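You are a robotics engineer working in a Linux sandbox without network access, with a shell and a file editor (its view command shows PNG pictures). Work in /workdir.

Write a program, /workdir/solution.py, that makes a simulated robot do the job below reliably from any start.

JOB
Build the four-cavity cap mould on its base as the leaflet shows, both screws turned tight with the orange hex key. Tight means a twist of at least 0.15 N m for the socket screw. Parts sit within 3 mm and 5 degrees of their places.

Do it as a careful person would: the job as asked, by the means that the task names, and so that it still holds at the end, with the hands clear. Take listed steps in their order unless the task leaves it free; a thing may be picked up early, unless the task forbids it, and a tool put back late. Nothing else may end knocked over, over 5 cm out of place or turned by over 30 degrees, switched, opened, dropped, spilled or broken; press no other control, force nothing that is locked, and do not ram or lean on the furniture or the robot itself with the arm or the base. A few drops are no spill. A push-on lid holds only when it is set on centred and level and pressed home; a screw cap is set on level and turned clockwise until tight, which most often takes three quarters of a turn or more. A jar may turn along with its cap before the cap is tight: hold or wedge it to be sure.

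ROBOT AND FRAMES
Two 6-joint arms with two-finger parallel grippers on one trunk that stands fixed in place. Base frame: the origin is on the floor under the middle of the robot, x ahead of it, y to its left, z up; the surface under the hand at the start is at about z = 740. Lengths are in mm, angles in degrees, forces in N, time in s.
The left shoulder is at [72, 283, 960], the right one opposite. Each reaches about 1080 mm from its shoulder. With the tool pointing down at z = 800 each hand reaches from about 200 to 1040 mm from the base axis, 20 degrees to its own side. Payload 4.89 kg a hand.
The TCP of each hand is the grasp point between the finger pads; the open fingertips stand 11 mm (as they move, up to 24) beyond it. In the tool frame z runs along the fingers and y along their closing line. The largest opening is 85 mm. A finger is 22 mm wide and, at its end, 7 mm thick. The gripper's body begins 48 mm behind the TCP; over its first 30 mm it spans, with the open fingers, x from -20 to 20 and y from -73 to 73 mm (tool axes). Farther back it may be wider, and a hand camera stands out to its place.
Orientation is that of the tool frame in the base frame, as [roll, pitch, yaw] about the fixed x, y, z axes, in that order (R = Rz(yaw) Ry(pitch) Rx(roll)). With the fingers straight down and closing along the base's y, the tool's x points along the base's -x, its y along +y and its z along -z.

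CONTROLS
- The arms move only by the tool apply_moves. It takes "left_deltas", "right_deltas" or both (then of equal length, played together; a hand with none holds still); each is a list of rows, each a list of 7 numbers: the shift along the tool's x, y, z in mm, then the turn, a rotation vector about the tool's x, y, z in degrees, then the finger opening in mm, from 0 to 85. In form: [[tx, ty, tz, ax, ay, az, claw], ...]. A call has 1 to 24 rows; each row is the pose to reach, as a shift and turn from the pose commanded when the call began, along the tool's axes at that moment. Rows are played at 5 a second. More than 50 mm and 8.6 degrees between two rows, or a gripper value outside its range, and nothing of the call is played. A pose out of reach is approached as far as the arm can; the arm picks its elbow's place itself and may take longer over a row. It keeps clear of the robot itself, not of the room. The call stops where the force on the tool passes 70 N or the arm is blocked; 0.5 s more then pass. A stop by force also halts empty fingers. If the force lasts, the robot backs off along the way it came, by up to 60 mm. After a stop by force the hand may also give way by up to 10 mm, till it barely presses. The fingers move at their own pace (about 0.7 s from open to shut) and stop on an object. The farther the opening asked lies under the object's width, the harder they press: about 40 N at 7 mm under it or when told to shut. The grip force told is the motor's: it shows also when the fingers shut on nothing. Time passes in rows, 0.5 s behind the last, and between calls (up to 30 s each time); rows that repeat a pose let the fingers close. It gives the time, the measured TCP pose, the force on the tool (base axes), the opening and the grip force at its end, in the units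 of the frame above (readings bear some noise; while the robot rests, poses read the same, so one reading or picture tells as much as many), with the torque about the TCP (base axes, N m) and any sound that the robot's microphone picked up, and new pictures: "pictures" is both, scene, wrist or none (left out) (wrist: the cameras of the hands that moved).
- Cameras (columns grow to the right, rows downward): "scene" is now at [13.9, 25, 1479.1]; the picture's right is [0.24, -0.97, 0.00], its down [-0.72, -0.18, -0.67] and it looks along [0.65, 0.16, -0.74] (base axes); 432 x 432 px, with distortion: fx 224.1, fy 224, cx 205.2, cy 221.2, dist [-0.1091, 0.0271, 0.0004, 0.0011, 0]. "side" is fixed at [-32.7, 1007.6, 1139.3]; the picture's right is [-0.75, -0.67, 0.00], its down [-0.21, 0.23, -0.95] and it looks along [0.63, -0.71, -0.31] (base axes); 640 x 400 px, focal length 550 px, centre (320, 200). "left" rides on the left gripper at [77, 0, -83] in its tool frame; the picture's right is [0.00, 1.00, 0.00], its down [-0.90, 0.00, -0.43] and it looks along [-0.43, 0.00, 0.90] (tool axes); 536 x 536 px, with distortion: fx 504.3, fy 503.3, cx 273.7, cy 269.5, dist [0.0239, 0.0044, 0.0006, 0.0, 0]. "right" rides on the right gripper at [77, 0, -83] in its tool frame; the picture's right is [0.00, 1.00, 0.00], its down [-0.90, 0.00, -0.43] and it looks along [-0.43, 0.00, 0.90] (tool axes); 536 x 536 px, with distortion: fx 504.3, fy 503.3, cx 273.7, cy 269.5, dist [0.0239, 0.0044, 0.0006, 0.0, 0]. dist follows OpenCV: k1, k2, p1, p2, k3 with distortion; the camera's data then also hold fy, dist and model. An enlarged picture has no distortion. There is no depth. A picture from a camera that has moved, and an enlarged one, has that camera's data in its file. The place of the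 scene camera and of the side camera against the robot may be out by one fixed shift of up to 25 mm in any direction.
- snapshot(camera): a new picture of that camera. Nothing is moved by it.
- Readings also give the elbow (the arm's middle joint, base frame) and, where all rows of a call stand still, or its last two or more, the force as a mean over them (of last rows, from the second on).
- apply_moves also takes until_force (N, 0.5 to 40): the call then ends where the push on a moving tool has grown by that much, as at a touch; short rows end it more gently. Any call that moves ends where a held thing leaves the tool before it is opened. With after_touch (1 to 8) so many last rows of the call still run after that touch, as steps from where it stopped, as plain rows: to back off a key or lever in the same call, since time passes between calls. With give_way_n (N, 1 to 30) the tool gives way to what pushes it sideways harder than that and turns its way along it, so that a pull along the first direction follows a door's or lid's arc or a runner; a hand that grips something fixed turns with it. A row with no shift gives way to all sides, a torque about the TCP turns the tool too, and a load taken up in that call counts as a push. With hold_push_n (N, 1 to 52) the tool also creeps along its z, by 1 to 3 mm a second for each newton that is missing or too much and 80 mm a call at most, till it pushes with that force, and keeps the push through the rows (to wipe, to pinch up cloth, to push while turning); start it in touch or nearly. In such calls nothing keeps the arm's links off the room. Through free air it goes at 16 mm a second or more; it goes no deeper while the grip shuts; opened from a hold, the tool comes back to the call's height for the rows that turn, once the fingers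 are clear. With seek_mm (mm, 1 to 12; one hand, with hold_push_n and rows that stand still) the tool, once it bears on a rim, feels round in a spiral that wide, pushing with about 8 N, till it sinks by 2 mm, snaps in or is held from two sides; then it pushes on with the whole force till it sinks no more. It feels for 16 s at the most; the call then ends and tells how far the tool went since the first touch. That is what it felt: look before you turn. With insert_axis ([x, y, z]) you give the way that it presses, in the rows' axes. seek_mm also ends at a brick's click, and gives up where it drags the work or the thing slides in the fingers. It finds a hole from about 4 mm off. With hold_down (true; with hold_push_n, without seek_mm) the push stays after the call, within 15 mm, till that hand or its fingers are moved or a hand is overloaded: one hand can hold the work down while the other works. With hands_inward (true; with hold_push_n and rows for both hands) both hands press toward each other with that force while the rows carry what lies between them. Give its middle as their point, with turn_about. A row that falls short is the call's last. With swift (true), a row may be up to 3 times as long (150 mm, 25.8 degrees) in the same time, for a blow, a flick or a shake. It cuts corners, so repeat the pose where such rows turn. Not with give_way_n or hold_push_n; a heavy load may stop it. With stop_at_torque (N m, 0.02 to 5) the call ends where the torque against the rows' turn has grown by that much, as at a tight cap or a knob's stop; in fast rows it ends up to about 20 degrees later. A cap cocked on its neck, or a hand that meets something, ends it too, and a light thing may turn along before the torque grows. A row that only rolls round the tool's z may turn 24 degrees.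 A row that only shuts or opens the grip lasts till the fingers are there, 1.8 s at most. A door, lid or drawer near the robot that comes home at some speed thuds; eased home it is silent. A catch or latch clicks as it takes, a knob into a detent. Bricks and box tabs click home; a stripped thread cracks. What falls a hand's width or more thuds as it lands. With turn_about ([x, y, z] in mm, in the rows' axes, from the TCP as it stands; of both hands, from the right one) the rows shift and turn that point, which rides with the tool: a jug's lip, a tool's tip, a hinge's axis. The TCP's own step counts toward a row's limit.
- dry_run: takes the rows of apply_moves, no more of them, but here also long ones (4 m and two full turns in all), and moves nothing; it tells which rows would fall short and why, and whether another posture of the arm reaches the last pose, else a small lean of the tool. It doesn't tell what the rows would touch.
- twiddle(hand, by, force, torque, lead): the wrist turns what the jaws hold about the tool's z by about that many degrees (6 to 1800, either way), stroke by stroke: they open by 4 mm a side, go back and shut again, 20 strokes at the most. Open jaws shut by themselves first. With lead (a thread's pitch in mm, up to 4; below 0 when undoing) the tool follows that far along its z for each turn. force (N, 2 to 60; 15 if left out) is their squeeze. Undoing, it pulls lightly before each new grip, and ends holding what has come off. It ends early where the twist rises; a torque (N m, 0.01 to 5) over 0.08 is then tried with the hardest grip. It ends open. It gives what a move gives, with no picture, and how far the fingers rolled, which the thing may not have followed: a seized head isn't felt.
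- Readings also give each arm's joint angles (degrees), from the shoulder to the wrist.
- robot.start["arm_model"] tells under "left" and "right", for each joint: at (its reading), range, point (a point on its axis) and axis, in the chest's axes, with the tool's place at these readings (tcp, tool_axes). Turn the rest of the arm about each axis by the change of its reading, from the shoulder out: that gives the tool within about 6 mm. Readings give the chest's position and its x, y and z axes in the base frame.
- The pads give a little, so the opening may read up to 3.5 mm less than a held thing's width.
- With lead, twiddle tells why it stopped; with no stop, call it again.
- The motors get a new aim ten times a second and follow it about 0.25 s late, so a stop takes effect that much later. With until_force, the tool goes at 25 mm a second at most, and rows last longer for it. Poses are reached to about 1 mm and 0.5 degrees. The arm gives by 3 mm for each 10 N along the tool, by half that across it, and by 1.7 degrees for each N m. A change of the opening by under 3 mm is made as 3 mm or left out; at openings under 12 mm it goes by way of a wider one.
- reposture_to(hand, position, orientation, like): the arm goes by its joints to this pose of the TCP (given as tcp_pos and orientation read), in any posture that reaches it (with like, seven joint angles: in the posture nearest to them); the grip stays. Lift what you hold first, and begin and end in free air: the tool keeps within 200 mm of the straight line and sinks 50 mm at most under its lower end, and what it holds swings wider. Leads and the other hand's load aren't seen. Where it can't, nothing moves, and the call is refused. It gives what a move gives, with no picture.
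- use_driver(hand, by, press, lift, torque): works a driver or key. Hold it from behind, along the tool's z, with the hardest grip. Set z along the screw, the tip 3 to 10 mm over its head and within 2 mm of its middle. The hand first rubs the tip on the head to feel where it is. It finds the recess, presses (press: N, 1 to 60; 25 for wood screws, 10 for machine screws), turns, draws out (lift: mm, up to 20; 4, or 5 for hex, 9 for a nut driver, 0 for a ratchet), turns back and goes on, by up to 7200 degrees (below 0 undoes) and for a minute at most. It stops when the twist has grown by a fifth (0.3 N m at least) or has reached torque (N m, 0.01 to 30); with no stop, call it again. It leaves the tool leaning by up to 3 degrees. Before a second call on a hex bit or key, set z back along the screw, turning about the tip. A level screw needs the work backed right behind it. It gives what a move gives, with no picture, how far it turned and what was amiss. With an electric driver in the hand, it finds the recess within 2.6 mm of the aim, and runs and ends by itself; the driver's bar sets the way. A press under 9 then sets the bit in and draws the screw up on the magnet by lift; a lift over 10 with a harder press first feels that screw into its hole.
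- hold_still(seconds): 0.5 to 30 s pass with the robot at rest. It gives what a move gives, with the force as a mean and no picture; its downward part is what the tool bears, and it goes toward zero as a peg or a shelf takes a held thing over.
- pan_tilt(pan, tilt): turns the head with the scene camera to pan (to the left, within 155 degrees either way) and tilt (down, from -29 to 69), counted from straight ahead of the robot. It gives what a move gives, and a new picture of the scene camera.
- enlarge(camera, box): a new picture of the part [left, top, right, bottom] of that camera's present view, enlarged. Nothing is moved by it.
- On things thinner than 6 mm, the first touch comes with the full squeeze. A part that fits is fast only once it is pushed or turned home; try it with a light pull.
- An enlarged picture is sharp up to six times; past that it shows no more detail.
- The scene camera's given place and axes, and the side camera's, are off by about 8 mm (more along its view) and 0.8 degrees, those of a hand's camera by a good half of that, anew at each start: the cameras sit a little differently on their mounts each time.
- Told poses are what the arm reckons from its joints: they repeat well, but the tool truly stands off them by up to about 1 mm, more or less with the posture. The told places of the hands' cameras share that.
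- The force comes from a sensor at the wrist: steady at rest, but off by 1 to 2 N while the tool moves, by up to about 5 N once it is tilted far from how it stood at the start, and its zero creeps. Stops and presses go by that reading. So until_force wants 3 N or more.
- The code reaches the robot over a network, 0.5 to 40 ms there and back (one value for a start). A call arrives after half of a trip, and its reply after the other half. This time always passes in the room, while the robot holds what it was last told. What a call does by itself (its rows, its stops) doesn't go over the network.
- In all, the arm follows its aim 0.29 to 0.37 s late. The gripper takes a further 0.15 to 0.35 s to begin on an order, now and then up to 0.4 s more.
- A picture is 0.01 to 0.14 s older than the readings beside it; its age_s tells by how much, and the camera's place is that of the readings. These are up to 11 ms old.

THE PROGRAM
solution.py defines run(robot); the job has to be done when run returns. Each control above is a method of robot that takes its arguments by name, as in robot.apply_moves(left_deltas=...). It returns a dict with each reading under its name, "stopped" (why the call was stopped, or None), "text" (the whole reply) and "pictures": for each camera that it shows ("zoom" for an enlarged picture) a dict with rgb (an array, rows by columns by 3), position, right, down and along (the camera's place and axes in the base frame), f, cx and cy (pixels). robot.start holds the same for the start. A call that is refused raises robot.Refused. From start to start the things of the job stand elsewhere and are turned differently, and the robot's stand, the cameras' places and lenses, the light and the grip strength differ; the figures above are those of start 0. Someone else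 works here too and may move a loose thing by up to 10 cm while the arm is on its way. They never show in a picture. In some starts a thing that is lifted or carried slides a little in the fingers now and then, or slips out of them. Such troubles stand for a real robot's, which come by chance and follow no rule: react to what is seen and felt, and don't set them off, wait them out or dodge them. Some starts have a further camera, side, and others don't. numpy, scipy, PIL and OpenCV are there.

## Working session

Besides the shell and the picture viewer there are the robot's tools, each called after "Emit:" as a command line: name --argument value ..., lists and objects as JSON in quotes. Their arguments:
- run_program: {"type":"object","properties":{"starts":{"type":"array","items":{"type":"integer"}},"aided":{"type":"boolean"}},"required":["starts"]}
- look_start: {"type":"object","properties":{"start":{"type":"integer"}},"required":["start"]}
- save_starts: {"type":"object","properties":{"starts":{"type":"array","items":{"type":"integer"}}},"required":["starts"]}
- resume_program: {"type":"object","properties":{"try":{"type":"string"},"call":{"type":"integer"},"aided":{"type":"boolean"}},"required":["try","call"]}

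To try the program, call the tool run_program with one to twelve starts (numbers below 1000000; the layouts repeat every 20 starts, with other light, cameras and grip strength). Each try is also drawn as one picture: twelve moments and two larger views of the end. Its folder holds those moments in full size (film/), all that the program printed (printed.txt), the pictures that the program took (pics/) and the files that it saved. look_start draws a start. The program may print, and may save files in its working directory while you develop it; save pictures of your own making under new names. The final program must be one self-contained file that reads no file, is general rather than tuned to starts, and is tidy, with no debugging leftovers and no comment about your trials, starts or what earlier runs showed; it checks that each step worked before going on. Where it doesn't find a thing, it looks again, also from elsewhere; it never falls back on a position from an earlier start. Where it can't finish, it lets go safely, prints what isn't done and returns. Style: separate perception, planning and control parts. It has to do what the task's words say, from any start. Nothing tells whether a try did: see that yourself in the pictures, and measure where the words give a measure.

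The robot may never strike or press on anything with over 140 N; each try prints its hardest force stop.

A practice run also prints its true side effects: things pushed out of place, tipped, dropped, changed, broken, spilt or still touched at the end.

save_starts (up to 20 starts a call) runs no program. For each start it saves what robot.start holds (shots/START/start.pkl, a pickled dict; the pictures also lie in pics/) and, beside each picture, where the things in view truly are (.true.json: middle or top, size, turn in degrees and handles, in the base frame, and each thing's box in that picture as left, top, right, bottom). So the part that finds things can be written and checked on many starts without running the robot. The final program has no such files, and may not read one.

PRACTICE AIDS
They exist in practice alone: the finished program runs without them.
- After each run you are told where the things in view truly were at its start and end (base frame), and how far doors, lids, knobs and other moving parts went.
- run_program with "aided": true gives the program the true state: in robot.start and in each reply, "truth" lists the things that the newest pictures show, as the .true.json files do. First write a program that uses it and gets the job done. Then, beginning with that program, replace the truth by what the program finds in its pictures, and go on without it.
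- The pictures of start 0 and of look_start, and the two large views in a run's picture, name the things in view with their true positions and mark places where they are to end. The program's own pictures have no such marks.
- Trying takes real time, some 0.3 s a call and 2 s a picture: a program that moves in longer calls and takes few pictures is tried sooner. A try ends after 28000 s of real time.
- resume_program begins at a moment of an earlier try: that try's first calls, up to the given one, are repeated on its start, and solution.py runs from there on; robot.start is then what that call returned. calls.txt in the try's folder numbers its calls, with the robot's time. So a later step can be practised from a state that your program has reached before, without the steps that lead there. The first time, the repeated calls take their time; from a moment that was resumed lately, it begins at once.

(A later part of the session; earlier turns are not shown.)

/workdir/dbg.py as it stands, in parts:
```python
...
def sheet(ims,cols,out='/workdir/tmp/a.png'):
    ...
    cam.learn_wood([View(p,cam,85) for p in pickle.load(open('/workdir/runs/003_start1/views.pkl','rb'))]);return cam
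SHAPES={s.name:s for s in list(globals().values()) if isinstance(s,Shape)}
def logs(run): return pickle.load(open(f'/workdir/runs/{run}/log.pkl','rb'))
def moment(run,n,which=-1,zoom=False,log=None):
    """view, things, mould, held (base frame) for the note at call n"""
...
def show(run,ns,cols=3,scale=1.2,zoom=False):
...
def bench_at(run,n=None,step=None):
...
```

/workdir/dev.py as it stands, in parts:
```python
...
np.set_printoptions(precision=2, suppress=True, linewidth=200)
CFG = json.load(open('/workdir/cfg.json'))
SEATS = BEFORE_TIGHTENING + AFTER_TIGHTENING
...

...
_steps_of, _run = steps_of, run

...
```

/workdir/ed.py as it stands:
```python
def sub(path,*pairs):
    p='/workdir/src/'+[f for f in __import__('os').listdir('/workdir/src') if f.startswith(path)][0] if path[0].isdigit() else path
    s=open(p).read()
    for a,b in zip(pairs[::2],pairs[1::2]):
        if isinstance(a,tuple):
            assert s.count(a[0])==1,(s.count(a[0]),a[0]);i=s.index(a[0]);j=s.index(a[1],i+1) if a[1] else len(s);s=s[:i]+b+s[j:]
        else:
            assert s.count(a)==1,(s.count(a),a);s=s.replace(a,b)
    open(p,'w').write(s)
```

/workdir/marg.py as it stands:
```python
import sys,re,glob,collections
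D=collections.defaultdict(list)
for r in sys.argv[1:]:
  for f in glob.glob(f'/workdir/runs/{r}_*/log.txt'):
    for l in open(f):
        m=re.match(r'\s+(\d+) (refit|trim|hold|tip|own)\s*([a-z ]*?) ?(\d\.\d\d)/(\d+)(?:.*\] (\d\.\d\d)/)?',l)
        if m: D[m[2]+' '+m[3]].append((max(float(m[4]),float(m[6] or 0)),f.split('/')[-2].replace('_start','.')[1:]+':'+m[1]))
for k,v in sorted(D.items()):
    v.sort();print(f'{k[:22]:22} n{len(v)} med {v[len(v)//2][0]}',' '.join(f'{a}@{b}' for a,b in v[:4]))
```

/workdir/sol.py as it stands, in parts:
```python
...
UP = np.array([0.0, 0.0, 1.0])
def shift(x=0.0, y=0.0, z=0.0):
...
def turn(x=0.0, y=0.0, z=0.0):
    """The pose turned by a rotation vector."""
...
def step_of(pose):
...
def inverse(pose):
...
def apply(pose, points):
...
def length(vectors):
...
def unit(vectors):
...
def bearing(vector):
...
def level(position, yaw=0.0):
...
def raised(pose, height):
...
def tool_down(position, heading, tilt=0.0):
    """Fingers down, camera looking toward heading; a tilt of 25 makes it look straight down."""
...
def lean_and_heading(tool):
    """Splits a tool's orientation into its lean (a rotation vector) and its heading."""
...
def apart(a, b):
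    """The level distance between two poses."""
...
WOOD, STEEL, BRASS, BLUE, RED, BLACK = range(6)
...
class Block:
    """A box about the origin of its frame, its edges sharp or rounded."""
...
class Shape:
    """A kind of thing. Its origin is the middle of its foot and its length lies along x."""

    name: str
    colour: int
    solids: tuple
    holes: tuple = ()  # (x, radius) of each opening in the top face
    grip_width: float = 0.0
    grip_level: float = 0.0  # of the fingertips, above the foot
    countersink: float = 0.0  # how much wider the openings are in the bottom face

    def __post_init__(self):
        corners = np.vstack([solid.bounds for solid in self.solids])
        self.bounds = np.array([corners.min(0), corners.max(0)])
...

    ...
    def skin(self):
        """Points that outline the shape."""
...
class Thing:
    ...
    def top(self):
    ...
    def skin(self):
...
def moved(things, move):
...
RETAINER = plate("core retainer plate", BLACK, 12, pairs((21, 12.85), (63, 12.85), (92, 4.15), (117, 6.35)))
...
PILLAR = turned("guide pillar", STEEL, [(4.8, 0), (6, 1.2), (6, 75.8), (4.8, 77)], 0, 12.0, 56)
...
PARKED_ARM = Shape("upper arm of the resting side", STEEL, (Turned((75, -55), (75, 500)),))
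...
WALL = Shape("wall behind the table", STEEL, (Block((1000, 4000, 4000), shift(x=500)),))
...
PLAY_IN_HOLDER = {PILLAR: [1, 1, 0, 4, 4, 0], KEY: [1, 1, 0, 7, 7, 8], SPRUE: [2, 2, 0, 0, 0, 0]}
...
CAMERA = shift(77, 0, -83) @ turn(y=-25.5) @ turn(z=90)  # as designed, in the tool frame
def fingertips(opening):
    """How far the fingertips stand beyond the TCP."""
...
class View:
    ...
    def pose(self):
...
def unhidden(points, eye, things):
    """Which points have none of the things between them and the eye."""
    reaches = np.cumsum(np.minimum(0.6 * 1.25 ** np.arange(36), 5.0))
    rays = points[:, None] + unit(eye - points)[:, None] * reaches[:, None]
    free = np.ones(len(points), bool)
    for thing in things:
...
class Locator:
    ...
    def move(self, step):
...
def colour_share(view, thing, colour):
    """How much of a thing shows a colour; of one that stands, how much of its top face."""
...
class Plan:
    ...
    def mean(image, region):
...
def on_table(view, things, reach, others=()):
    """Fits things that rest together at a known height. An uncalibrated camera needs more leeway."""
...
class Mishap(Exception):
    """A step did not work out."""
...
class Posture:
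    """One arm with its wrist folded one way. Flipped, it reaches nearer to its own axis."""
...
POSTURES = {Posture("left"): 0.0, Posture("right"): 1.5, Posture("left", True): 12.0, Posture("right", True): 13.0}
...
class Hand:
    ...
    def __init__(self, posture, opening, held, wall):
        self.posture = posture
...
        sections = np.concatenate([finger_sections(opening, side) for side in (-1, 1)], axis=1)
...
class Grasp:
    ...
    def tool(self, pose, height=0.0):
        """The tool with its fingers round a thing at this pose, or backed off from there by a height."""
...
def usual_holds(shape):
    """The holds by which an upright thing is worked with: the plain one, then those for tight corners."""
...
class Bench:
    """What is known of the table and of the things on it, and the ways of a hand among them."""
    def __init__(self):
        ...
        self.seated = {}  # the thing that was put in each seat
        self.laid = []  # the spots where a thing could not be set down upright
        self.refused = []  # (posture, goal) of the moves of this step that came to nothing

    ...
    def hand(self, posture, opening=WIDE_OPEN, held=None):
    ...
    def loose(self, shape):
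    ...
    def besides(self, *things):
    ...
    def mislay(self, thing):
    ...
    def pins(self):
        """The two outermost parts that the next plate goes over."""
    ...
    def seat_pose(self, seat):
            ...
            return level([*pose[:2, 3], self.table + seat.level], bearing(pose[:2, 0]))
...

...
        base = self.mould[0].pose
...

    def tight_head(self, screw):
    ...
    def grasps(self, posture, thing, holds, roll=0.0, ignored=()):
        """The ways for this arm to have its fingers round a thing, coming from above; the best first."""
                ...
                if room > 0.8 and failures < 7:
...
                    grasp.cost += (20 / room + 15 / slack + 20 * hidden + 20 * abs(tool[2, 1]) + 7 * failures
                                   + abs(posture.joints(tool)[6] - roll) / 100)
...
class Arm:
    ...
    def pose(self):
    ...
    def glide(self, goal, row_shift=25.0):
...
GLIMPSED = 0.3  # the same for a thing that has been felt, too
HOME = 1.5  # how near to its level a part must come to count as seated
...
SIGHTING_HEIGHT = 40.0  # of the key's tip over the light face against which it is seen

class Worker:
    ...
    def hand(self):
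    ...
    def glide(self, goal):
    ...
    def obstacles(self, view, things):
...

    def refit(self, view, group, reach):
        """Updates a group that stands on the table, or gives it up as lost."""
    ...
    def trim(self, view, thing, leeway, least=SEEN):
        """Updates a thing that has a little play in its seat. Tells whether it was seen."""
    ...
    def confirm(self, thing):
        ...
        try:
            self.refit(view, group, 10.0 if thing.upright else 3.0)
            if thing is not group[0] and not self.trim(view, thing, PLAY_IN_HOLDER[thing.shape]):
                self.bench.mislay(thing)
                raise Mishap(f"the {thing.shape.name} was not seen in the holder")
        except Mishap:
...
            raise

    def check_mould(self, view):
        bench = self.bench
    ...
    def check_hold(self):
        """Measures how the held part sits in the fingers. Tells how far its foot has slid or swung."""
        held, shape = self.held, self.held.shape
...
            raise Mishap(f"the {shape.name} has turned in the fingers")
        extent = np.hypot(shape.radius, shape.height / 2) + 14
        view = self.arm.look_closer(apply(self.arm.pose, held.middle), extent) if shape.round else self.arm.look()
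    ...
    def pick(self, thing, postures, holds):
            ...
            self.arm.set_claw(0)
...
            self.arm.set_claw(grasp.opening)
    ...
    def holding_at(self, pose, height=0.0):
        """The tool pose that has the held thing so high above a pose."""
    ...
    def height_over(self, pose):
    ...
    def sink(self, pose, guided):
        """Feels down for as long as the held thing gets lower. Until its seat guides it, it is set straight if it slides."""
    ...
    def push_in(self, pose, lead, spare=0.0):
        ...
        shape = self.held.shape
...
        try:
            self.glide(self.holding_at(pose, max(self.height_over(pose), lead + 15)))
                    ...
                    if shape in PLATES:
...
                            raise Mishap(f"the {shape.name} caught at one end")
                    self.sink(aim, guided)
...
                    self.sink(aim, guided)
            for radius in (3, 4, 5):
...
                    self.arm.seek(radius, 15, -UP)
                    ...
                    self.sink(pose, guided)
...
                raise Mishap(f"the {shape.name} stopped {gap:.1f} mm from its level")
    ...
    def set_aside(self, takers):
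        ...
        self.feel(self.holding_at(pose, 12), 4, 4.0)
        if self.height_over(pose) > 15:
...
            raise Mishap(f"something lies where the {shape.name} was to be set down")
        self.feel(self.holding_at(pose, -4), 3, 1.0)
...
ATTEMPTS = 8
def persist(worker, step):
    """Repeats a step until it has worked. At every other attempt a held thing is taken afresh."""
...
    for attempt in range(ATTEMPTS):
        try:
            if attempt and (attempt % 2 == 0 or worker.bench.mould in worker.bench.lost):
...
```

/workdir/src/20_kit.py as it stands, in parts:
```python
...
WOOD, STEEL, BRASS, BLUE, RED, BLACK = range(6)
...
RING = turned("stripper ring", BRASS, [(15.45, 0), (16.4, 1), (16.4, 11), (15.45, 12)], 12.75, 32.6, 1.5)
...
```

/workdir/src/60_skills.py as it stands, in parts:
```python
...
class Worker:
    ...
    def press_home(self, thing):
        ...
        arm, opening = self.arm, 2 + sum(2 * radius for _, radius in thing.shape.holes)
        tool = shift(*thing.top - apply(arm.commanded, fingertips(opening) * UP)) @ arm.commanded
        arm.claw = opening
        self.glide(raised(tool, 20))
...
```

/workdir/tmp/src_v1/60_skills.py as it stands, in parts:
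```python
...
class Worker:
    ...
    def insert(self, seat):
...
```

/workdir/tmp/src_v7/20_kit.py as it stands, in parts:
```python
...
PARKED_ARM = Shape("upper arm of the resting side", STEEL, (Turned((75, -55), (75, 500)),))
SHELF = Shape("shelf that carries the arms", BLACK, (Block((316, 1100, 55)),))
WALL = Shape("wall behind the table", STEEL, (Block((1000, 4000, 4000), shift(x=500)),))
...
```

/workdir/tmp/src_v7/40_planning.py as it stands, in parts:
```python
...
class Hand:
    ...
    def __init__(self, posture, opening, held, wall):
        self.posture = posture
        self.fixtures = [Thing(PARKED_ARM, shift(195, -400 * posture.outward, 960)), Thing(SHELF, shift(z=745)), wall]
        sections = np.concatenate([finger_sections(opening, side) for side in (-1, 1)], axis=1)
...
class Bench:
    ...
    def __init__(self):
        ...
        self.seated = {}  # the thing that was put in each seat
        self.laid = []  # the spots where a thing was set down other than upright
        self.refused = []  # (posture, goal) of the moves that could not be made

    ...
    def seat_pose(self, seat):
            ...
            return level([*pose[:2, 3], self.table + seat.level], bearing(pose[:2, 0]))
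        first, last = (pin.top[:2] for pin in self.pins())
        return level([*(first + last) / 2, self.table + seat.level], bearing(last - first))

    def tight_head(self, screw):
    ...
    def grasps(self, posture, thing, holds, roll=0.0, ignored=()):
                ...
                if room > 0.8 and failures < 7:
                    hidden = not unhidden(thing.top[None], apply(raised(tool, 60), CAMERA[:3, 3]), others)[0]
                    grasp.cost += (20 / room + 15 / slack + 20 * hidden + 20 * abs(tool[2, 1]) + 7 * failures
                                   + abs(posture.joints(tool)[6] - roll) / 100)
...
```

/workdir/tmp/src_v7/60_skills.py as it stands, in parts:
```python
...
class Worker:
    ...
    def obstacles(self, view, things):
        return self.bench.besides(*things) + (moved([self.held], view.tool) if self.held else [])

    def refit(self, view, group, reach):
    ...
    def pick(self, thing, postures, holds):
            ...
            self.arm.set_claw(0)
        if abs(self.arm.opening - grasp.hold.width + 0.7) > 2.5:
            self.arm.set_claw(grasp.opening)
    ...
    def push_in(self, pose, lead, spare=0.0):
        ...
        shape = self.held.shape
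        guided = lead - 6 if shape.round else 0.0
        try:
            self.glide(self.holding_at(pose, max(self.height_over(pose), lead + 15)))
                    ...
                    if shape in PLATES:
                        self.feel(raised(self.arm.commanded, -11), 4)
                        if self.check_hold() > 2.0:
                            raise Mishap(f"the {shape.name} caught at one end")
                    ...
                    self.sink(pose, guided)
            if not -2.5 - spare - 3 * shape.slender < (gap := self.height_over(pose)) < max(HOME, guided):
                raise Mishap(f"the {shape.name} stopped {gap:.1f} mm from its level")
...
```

```bash
cd /workdir && diff -rq src tmp/src_v7; python3 - <<'E'
from ed import *
sub('40',
'''        first, last = (pin.top[:2] for pin in self.pins())
        return level([*(first + last) / 2, self.table + seat.level], bearing(last - first))
''','''        first, last = self.pins()
        along = last.top - first.top if first.shape is PILLAR else self.mould[0].pose[:3, 0]
        return level([*(first.top + last.top)[:2] / 2, self.table + seat.level], bearing(along))

    def aims_into_line(self, pose):
        """Aims for a pillar that is through the retainer plate: they draw its hole over the one in the base."""
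        base = self.mould[0].pose
        aside = apply(inverse(base), pose[:3, 3])[1]
        return [shift(*-(aside + np.sign(aside) * beyond) * base[:3, 1]) @ pose for beyond in (1, 0, 2.5, 0, 4, 0)]
''',
'''                    hidden = not unhidden(thing.top[None], apply(raised(tool, 60), CAMERA[:3, 3]), others)[0]
''','''                    eye = apply(tool, CAMERA[:3, 3])
                    hidden = not (unhidden(thing.top[None], eye + 60 * UP, others).all()
                                  and unhidden(thing.skin[::20], eye, hand.fixtures).all())
''')
sub('60',
'''HOME = 1.5  # how near to its level a part must come to count as seated
''','''HOME = 1.5  # how near to its level a part must come to count as seated
NEARLY_HOME = 3.5  # from where a round part is let go and pressed the rest of the way
''',
'''        self.refit(view, group, 10.0 if thing.upright else 3.0)
        if thing is not group[0] and not self.trim(view, thing, PLAY_IN_HOLDER[thing.shape]):
            self.bench.mislay(thing)
            raise Mishap(f"the {thing.shape.name} was not seen in the holder")
''','''        try:
            self.refit(view, group, 10.0 if thing.upright else 3.0)
            if thing is not group[0] and not self.trim(view, thing, PLAY_IN_HOLDER[thing.shape]):
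                self.bench.mislay(thing)
                raise Mishap(f"the {thing.shape.name} was not seen in the holder")
        except Mishap:
            self.bench.refused.append((self.arm.posture, view.tool))
            raise
''',
'''        return self.bench.besides(*things) + (moved([self.held], view.tool) if self.held else [])
''','''        in_hand = moved([self.held], view.tool) if self.held else []
        return self.bench.besides(*things) + in_hand + [ROBOT_SHELF]
''',
'''        held, shape = self.held, self.held.shape
        extent =''','''        held, shape = self.held, self.held.shape
        if not held.spanned_by(self.arm.opening):
            raise Mishap(f"the {shape.name} has turned in the fingers")
        extent =''',
'if abs(self.arm.opening - grasp.hold.width + 0.7) > 2.5:','if not grasp.hold.spanned_by(self.arm.opening):',
'''        guided = lead - 6 if shape.round else 0.0
''','''        near, guided = (NEARLY_HOME, max(lead - 6, NEARLY_HOME)) if shape.round else (HOME, HOME)
''',
'''-11), 4)
                        if self.check_hold() > 2.0:''','''-13), 4)
                        if self.check_hold() > 3.5:''',
'''            for radius in (3, 4, 5):
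                if self.height_over(pose) > HOME:''','''            for aim in self.bench.aims_into_line(pose) if shape is PILLAR else []:
                if self.height_over(pose) > near:
                    self.glide(self.holding_at(aim, self.height_over(pose) + 3))
                    self.sink(aim, guided)
            for radius in (3, 4, 5):
                if self.height_over(pose) > near:''',
'< max(HOME, guided):','< guided:',
'''        if self.height_over(pose) > 15:
''','''        if self.height_over(pose) > 15:
            self.bench.laid.append(pose[:2, 3])
''')
sub('40','''    width: float

''','''    width: float

    def spanned_by(self, opening):
        return -3.2 < opening - self.width < 1.8

''',
'Thing(SHELF, shift(z=745)), wall]','ROBOT_SHELF, wall]',
'''# the spots where a thing was set down other than upright''','''# the spots where a thing could not be set down upright''',
'''of the moves that could not be made''','''of the moves of this step that came to nothing''')
sub('20','''SHELF = Shape("shelf that carries the arms", BLACK, (Block((316, 1100, 55)),))''','''ROBOT_SHELF = Thing(Shape("shelf that carries the arms", BLACK, (Block((316, 1100, 55)),)), shift(z=745))''')
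sub('70','''    for attempt in range(ATTEMPTS):
''','''    worker.bench.refused.clear()
    for attempt in range(ATTEMPTS):
''')
sub('dev.py','''_steps_of, _run =''','''if CFG.get('twist'):
    _seat_pose = Bench.seat_pose
    Bench.seat_pose = lambda b, seat: _seat_pose(b, seat) @ turn(z=CFG['twist'] * (seat.shape is RETAINER))
_steps_of, _run =''')
E
python3 build.py; grep -n "SHELF" sol.py; python3 marg.py 035 038 | grep -E "refit mould|refit holder|trim sprue|trim guide p|trim hex|refit core  "
python3 - <<'E'
import sys; sys.path.insert(0,'/workdir')
from dbg import *
import collections,os
D=collections.defaultdict(list)
for d in glob.glob('runs/03[589]_*'):
    try: L=logs(os.path.basename(d))
    except Exception: continue
    for n,v,s in L:
        if s['held']: D[s['held'][0],s['held'][2]].append((round(s['opening']-s['held'][2],1),d[6:].replace('_start','.'),n))
for k,v in sorted(D.items()): v.sort();print(k,len(v),*[f'{a}@{b}:{c}' for a,b,c in v[:2]+v[-1:]])
E
```

```text
358:ROBOT_SHELF = Thing(Shape("shelf that carries the arms", BLACK, (Block((316, 1100, 55)),)), shift(z=745))
1100:        self.fixtures = [Thing(PARKED_ARM, shift(195, -400 * posture.outward, 960)), ROBOT_SHELF, wall]
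1792:        return self.bench.besides(*things) + in_hand + [ROBOT_SHELF]
refit core             n285 med 0.75 0.03@38.90:89 0.06@35.81:94 0.09@35.78:130 0.09@38.87:250
refit holder           n201 med 0.78 0.59@35.79:658 0.6@35.81:588 0.62@35.75:353 0.63@35.78:554
refit mould base       n370 med 0.77 0.51@38.95:279 0.51@38.95:361 0.56@38.85:343 0.57@38.85:1027
trim guide pillar      n158 med 0.7 0.21@38.88:598 0.3@38.85:675 0.37@38.84:801 0.55@35.78:928
trim hex key           n72 med 0.91 0.15@35.79:658 0.39@35.78:554 0.46@35.75:353 0.61@35.81:588
trim sprue bush        n33 med 0.65 0.5@35.73:1063 0.5@35.76:952 0.53@35.74:1378 0.56@38.86:1046
('cavity plate', 56.0) 123 -0.1@35.73:900 -0.1@35.73:903 0.2@39.111:546
('core', 24.6) 320 -0.5@38.94:187 -0.3@35.73:126 0.4@39.111:119
('core', np.float64(48.0)) 1 0.9@35.80:335 0.9@35.80:335
('core retainer plate', 56.0) 216 -0.1@35.73:186 -0.1@35.73:189 0.2@39.111:174
('guide bush', 24.5) 154 -0.6@35.77:785 -0.6@35.77:785 0.1@39.111:593
('guide pillar', 12.0) 551 -0.5@35.74:832 -0.5@35.74:878 0.1@39.111:390
('hex key', 18.0) 807 -0.1@35.72:344 -0.1@35.72:344 0.2@38.91:464
('hex key', 20.0) 1 0.0@35.83:752 0.0@35.83:752
('hex key', np.float64(72.0)) 22 -0.1@35.76:382 -0.1@35.76:412 0.1@35.80:618
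('locating ring', 49.6) 70 -1.3@38.86:1105 -1.3@38.86:1105 0.4@39.105:975
('socket screw', 13.0) 221 -6.2@39.101:200 -6.2@39.101:200 0.3@39.111:193
('sprue bush', 24.0) 63 -0.5@35.73:1054 -0.5@35.73:1054 0.0@38.88:1403
('stripper plate', 56.0) 241 -0.1@35.73:720 -0.1@35.73:723 0.2@39.111:422
('stripper ring', 32.6) 336 -1.0@39.105:759 -1.0@39.105:759 0.3@35.76:791
```

```bash
cd /workdir && sed -i 's/^SHAPES={s.name:s for s in list(globals().values()) if isinstance(s,Shape)}/SHAPES={s.name:s for s in list(globals().values()) if isinstance(s,Shape)}/' dbg.py && python3 - <<'E'
from dbg import *
ims=show('038_start95',[279],cols=0,scale=1.5)+show('039_start102',[429],cols=0,scale=1.5)
sheet(ims,2)
E
```

```text
(no output)
```

View /workdir/tmp/a.png

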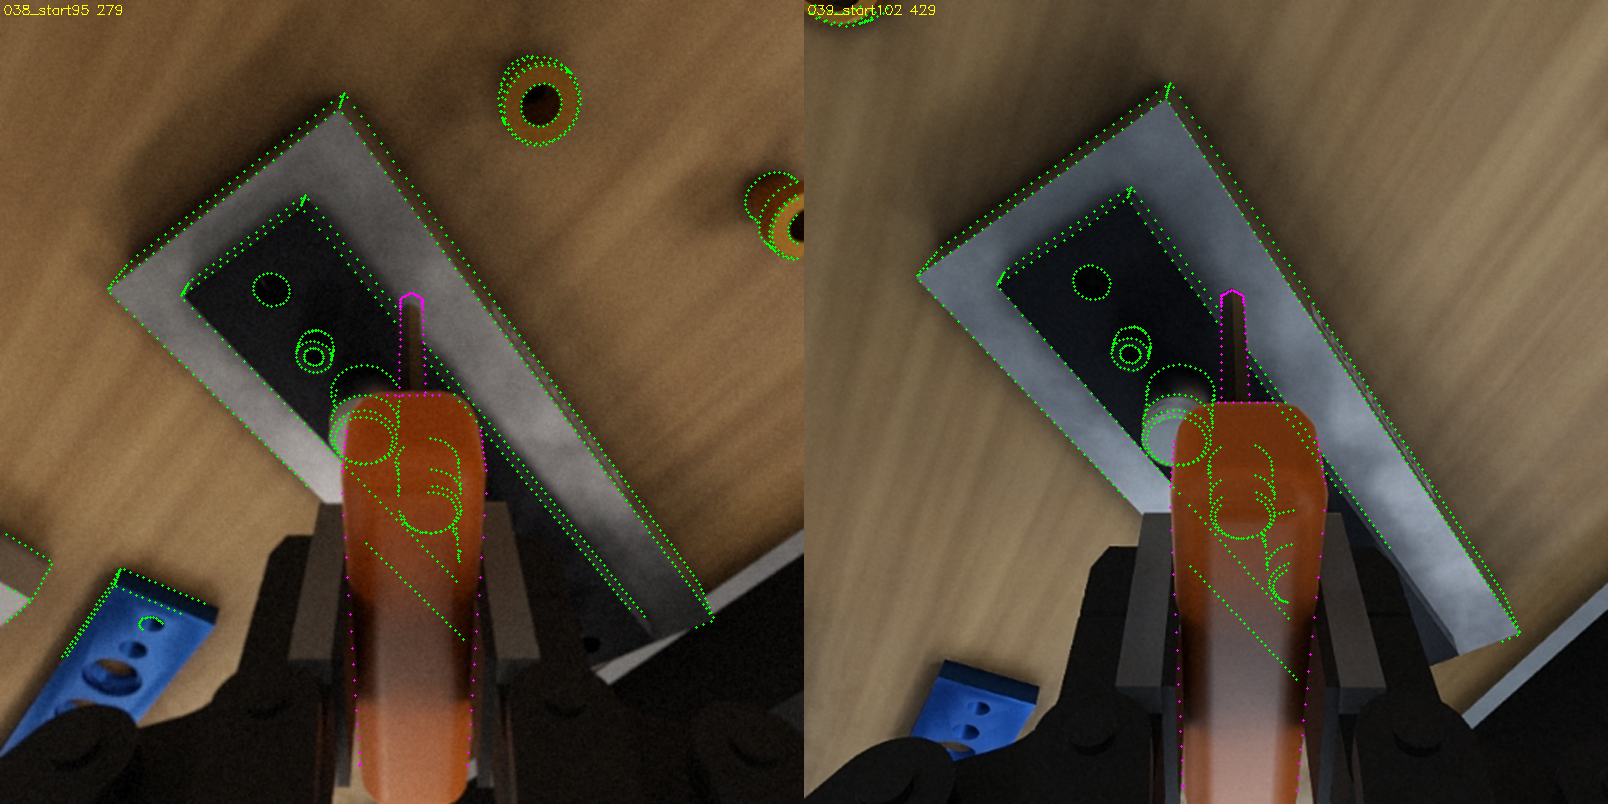

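```bash
cd /workdir && python3 - <<'E'
from ed import *
sub('30','''    reaches = np.cumsum(np.minimum(0.6 * 1.25 ** np.arange(36), 5.0))
    rays = points[:, None] + unit(eye - points)[:, None] * reaches[:, None]
''','''    strides = np.minimum(0.6 * 1.25 ** np.arange(44), np.linspace(4, 9, 44))
    reaches = np.minimum(np.cumsum(strides), length(eye - points)[:, None])
    rays = points[:, None] + unit(eye - points)[:, None] * reaches[..., None]
''')
E
python3 build.py && python3 - <<'E'
import sys; sys.path.insert(0,'/workdir')
from dbg import *
for run,n in [('038_start95',279),('039_start102',429),('039_start105',562),('039_start107',235)]:
    v,things,mould,held=moment(run,n)
    others=[t for t in things if t not in mould]+held+[ROBOT_SHELF]
    f=on_table(v,mould,4.0,others);print(run,f.support,f.count,step_of(inverse(mould[0].pose)@f.move@mould[0].pose))
v,things,mould,held=moment('039_start102',658)
r=min([t for t in things if t.shape is RING],key=lambda t:apart(t.pose,v.tool))
f=on_table(v,[r],10.0,[ROBOT_SHELF]);print(f.support,f.count,colour_share(v,r,BRASS))
b,st=bench_at('039_start102',656)
r=min(b.loose(RING),key=lambda t:apart(t.pose,v.tool))
for p in POSTURES:
    for g in b.grasps(p,r,usual_holds(RING))[:2]: print(p,g.cost,lean_and_heading(g.tool(r.pose))[1])
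E
timeout 500 python3 tmp/lay.py | tail -20 | cut -c1-200
```

```text
038_start95 0.619512140750885 641 [ 0.17 -0.02  0.   -0.    0.   -0.09]
039_start102 0.6973866820335388 622 [ 0.03 -0.05  0.   -0.    0.    0.01]
039_start105 0.7256937623023987 568 [ 0.2  -0.08  0.   -0.    0.    0.03]
039_start107 0.7128141522407532 603 [ 0.19  0.04 -0.   -0.    0.    0.02]
0.4906913638114929 123 0.4838709677419355
Posture(side='left', flipped=False) 3.376370960271222 179.99999456754756
Posture(side='left', flipped=False) 7.616312292649129 -165.0000054324524
Posture(side='right', flipped=False) 5.089216419176559 179.99999456754756
Posture(side='right', flipped=False) 9.329165525688394 164.99999456754756
Posture(side='left', flipped=True) 20.758168827477302 179.99999456754756
Posture(side='left', flipped=True) 21.212062309908255 179.99999456754756
Posture(side='right', flipped=True) 15.606835678832475 179.99999456754756
Posture(side='right', flipped=True) 19.84677701121038 -165.0000054324524
0: ext [290. 925.] cal 5 5 key[l, r][30, 30] key[l][30]
1: ext [185. 860.] cal 5 5 plate:lf0c14 key[l, r][30, 30] key[l, r][30, 30]
2: ext [190. 870.] cal 5 5 plate:lf0c14 key[l, r][30, 30] key[l, r][30, 30]
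3: ext [240. 910.] cal 5 5 key[l, r][30, 30] key[l][30]
6: ext [277. 957.] cal 5 5 key[l, r][30, 30] key[l, r][30, 30]
7: ext [227. 907.] cal 5 5 plate:lf0c14 key[l, r][30, 30] key[l, r][30, 30]
8: ext [197. 877.] cal 5 5 key[l, r][30, 30] key[l][30]
9: ext [196. 876.] cal 5 5 plate:lf1c17 key[l, r][30, 30] key[l, r][30, 30]
10: ext [195. 875.] cal 5 5 plate:lf0c14 key[l, r][30, 30] key[l, r][30, 30]
11: ext [198. 878.] cal 5 5 plate:lf0c14 key[l, r][30, 30] key[l, r][30, 30]
12: ext [185. 865.] cal 5 5 plate:lf0c14 key[l, r][30, 30] key[l, r][30, 30]
13: ext [ 335. 1005.] cal 5 5 key[l, r][30, 30] key[l][30]
14: ext [190. 865.] cal 5 5 plate:lf0c15 key[l, r][30, 30] key[l, r][30, 30]
15: ext [195. 870.] cal 5 5 plate:lf0c14 key[l, r][30, 30] key[l][30]
16: ext [285. 925.] cal 5 5 key[l, r][30, 30] key[l, r][30, 30]
17: ext [285. 925.] cal 5 5 key[l, r][30, 30] key[l][30]
18: ext [185. 860.] cal 5 5 plate:lf0c14 key[l][30] key[l, r][30, 30] pillar:lf5c19 bush:lf0c14
19: ext [340. 925.] cal 5 5 key[l, r][30, 30] key[l][30]
```

```bash
cd /workdir && python3 - <<'E'
import sys; sys.path.insert(0,'/workdir')
from dbg import *
A=[];B=[]
for n in (656,658,699,701):
    v,things,mould,held=moment('039_start102',n)
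    col=v.rgb[:,60:90,0].mean(1);row=np.diff(col).argmax()+.5
    d=v.pose[:3,:3]@np.r_[(np.array([75,row])-v.centre)/v.focal,1];e=v.eye
    nrm=unit(np.array([d[2],-d[0]]));A.append(nrm);B.append(nrm@e[[0,2]]);print(n,row,e)
print(np.linalg.lstsq(np.array(A),np.array(B),rcond=None)[0])
b,st=bench_at('039_start102',656)
r=min(b.loose(RING),key=lambda t:apart(t.pose,v.tool));H=usual_holds(RING)
for g in b.grasps(Posture('left'),r,H)[:3]: print(g.cost,H.index(g.hold))
E
```

```text
656 251.5 [ 120.75 -128.96  895.76]
658 360.5 [ 121.45 -128.06  856.96]
699 252.5 [ 122.66 -125.13  897.35]
701 363.5 [ 122.76 -125.03  857.35]
[163.26 799.9 ]
3.376370960271222 0
7.616312292649129 0
7.916320066783058 0
```

```bash
cd /workdir && python3 - <<'E'
from ed import *
sub('20','Block((316, 1100, 55))','Block((326, 1100, 55))')
sub('60','''        tool = shift(*thing.top - apply(arm.commanded, fingertips(opening) * UP)) @ arm.commanded
''','''        tool = tool_down(thing.top + fingertips(opening) * UP, lean_and_heading(arm.commanded)[1])
''')
E
echo '{"twist":0.8}' > cfg.json; python3 build.py dev.py && python3 -c "import solution" && rm -rf tmp/src_v8 && cp -r src tmp/src_v8; sed -n '/def push_in/,/def set_aside/p' src/60_skills.py
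```

```text
    def push_in(self, pose, lead, spare=0.0):
        """Lowers the held thing into its hole, or over its pins, to a pose or to so much below it.

        Tells whether it got there; a round thing may also be left standing safely in its hole.
        """
        shape = self.held.shape
        near, guided = (NEARLY_HOME, max(lead - 6, NEARLY_HOME)) if shape.round else (HOME, HOME)
        try:
            self.glide(self.holding_at(pose, max(self.height_over(pose), lead + 15)))
            for aim in aims_around(pose, 1.1) if shape.slender else [pose]:
                if self.height_over(pose) > lead - 6:
                    self.arm.settle(self.holding_at(aim, lead + 7))
                    if shape in PLATES:
                        self.feel(raised(self.arm.commanded, -13), 4)
                        if self.check_hold() > 3.5:
                            raise Mishap(f"the {shape.name} caught at one end")
                    self.sink(aim, guided)
            for aim in self.bench.aims_into_line(pose) if shape is PILLAR else []:
                if self.height_over(pose) > near:
                    self.glide(self.holding_at(aim, self.height_over(pose) + 3))
                    self.sink(aim, guided)
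            for radius in (3, 4, 5):
                if self.height_over(pose) > near:
                    self.arm.seek(radius, 15, -UP)
                    self.check_grip()
                    self.note("seek", self.height_over(pose), (self.arm.pose - self.holding_at(pose))[:2, 3])
                    self.sink(pose, guided)
            if not -2.5 - spare - 3 * shape.slender < (gap := self.height_over(pose)) < guided:
                raise Mishap(f"the {shape.name} stopped {gap:.1f} mm from its level")
        except Mishap:
            self.glide(raised(self.arm.commanded, lead + 10))
            raise
        return gap < HOME

    def press_home(self, thing):
        """Presses on a round thing with a fingertip on each side of its bore. Tells whether it is home."""
        arm, opening = self.arm, 2 + sum(2 * radius for _, radius in thing.shape.holes)
        tool = tool_down(thing.top + fingertips(opening) * UP, lean_and_heading(arm.commanded)[1])
        arm.claw = opening
        self.glide(raised(tool, 20))
        self.feel(raised(tool, -7), 10)
        self.note("press", (arm.pose - tool)[2, 3])
        if (arm.pose - tool)[2, 3] > HOME:
            arm.seek(1.5, 15, -UP)
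            self.note("press seek", (arm.pose - tool)[2, 3])
        gap = (arm.pose - tool)[2, 3]
        self.glide(raised(tool, 45))
        arm.set_claw(thing.shape.grip_width + 16)
        return -5 < gap < HOME

    def set_aside(self, takers):
```

```bash
cd /workdir && echo '{"twist":0.8,"drops":1,"kinds":[[8,9],[11,12],[19,20],[21],[22],[13,18]],"limit":4300}' > cfg.json; python3 build.py dev.py
```

```text
(no output)
```

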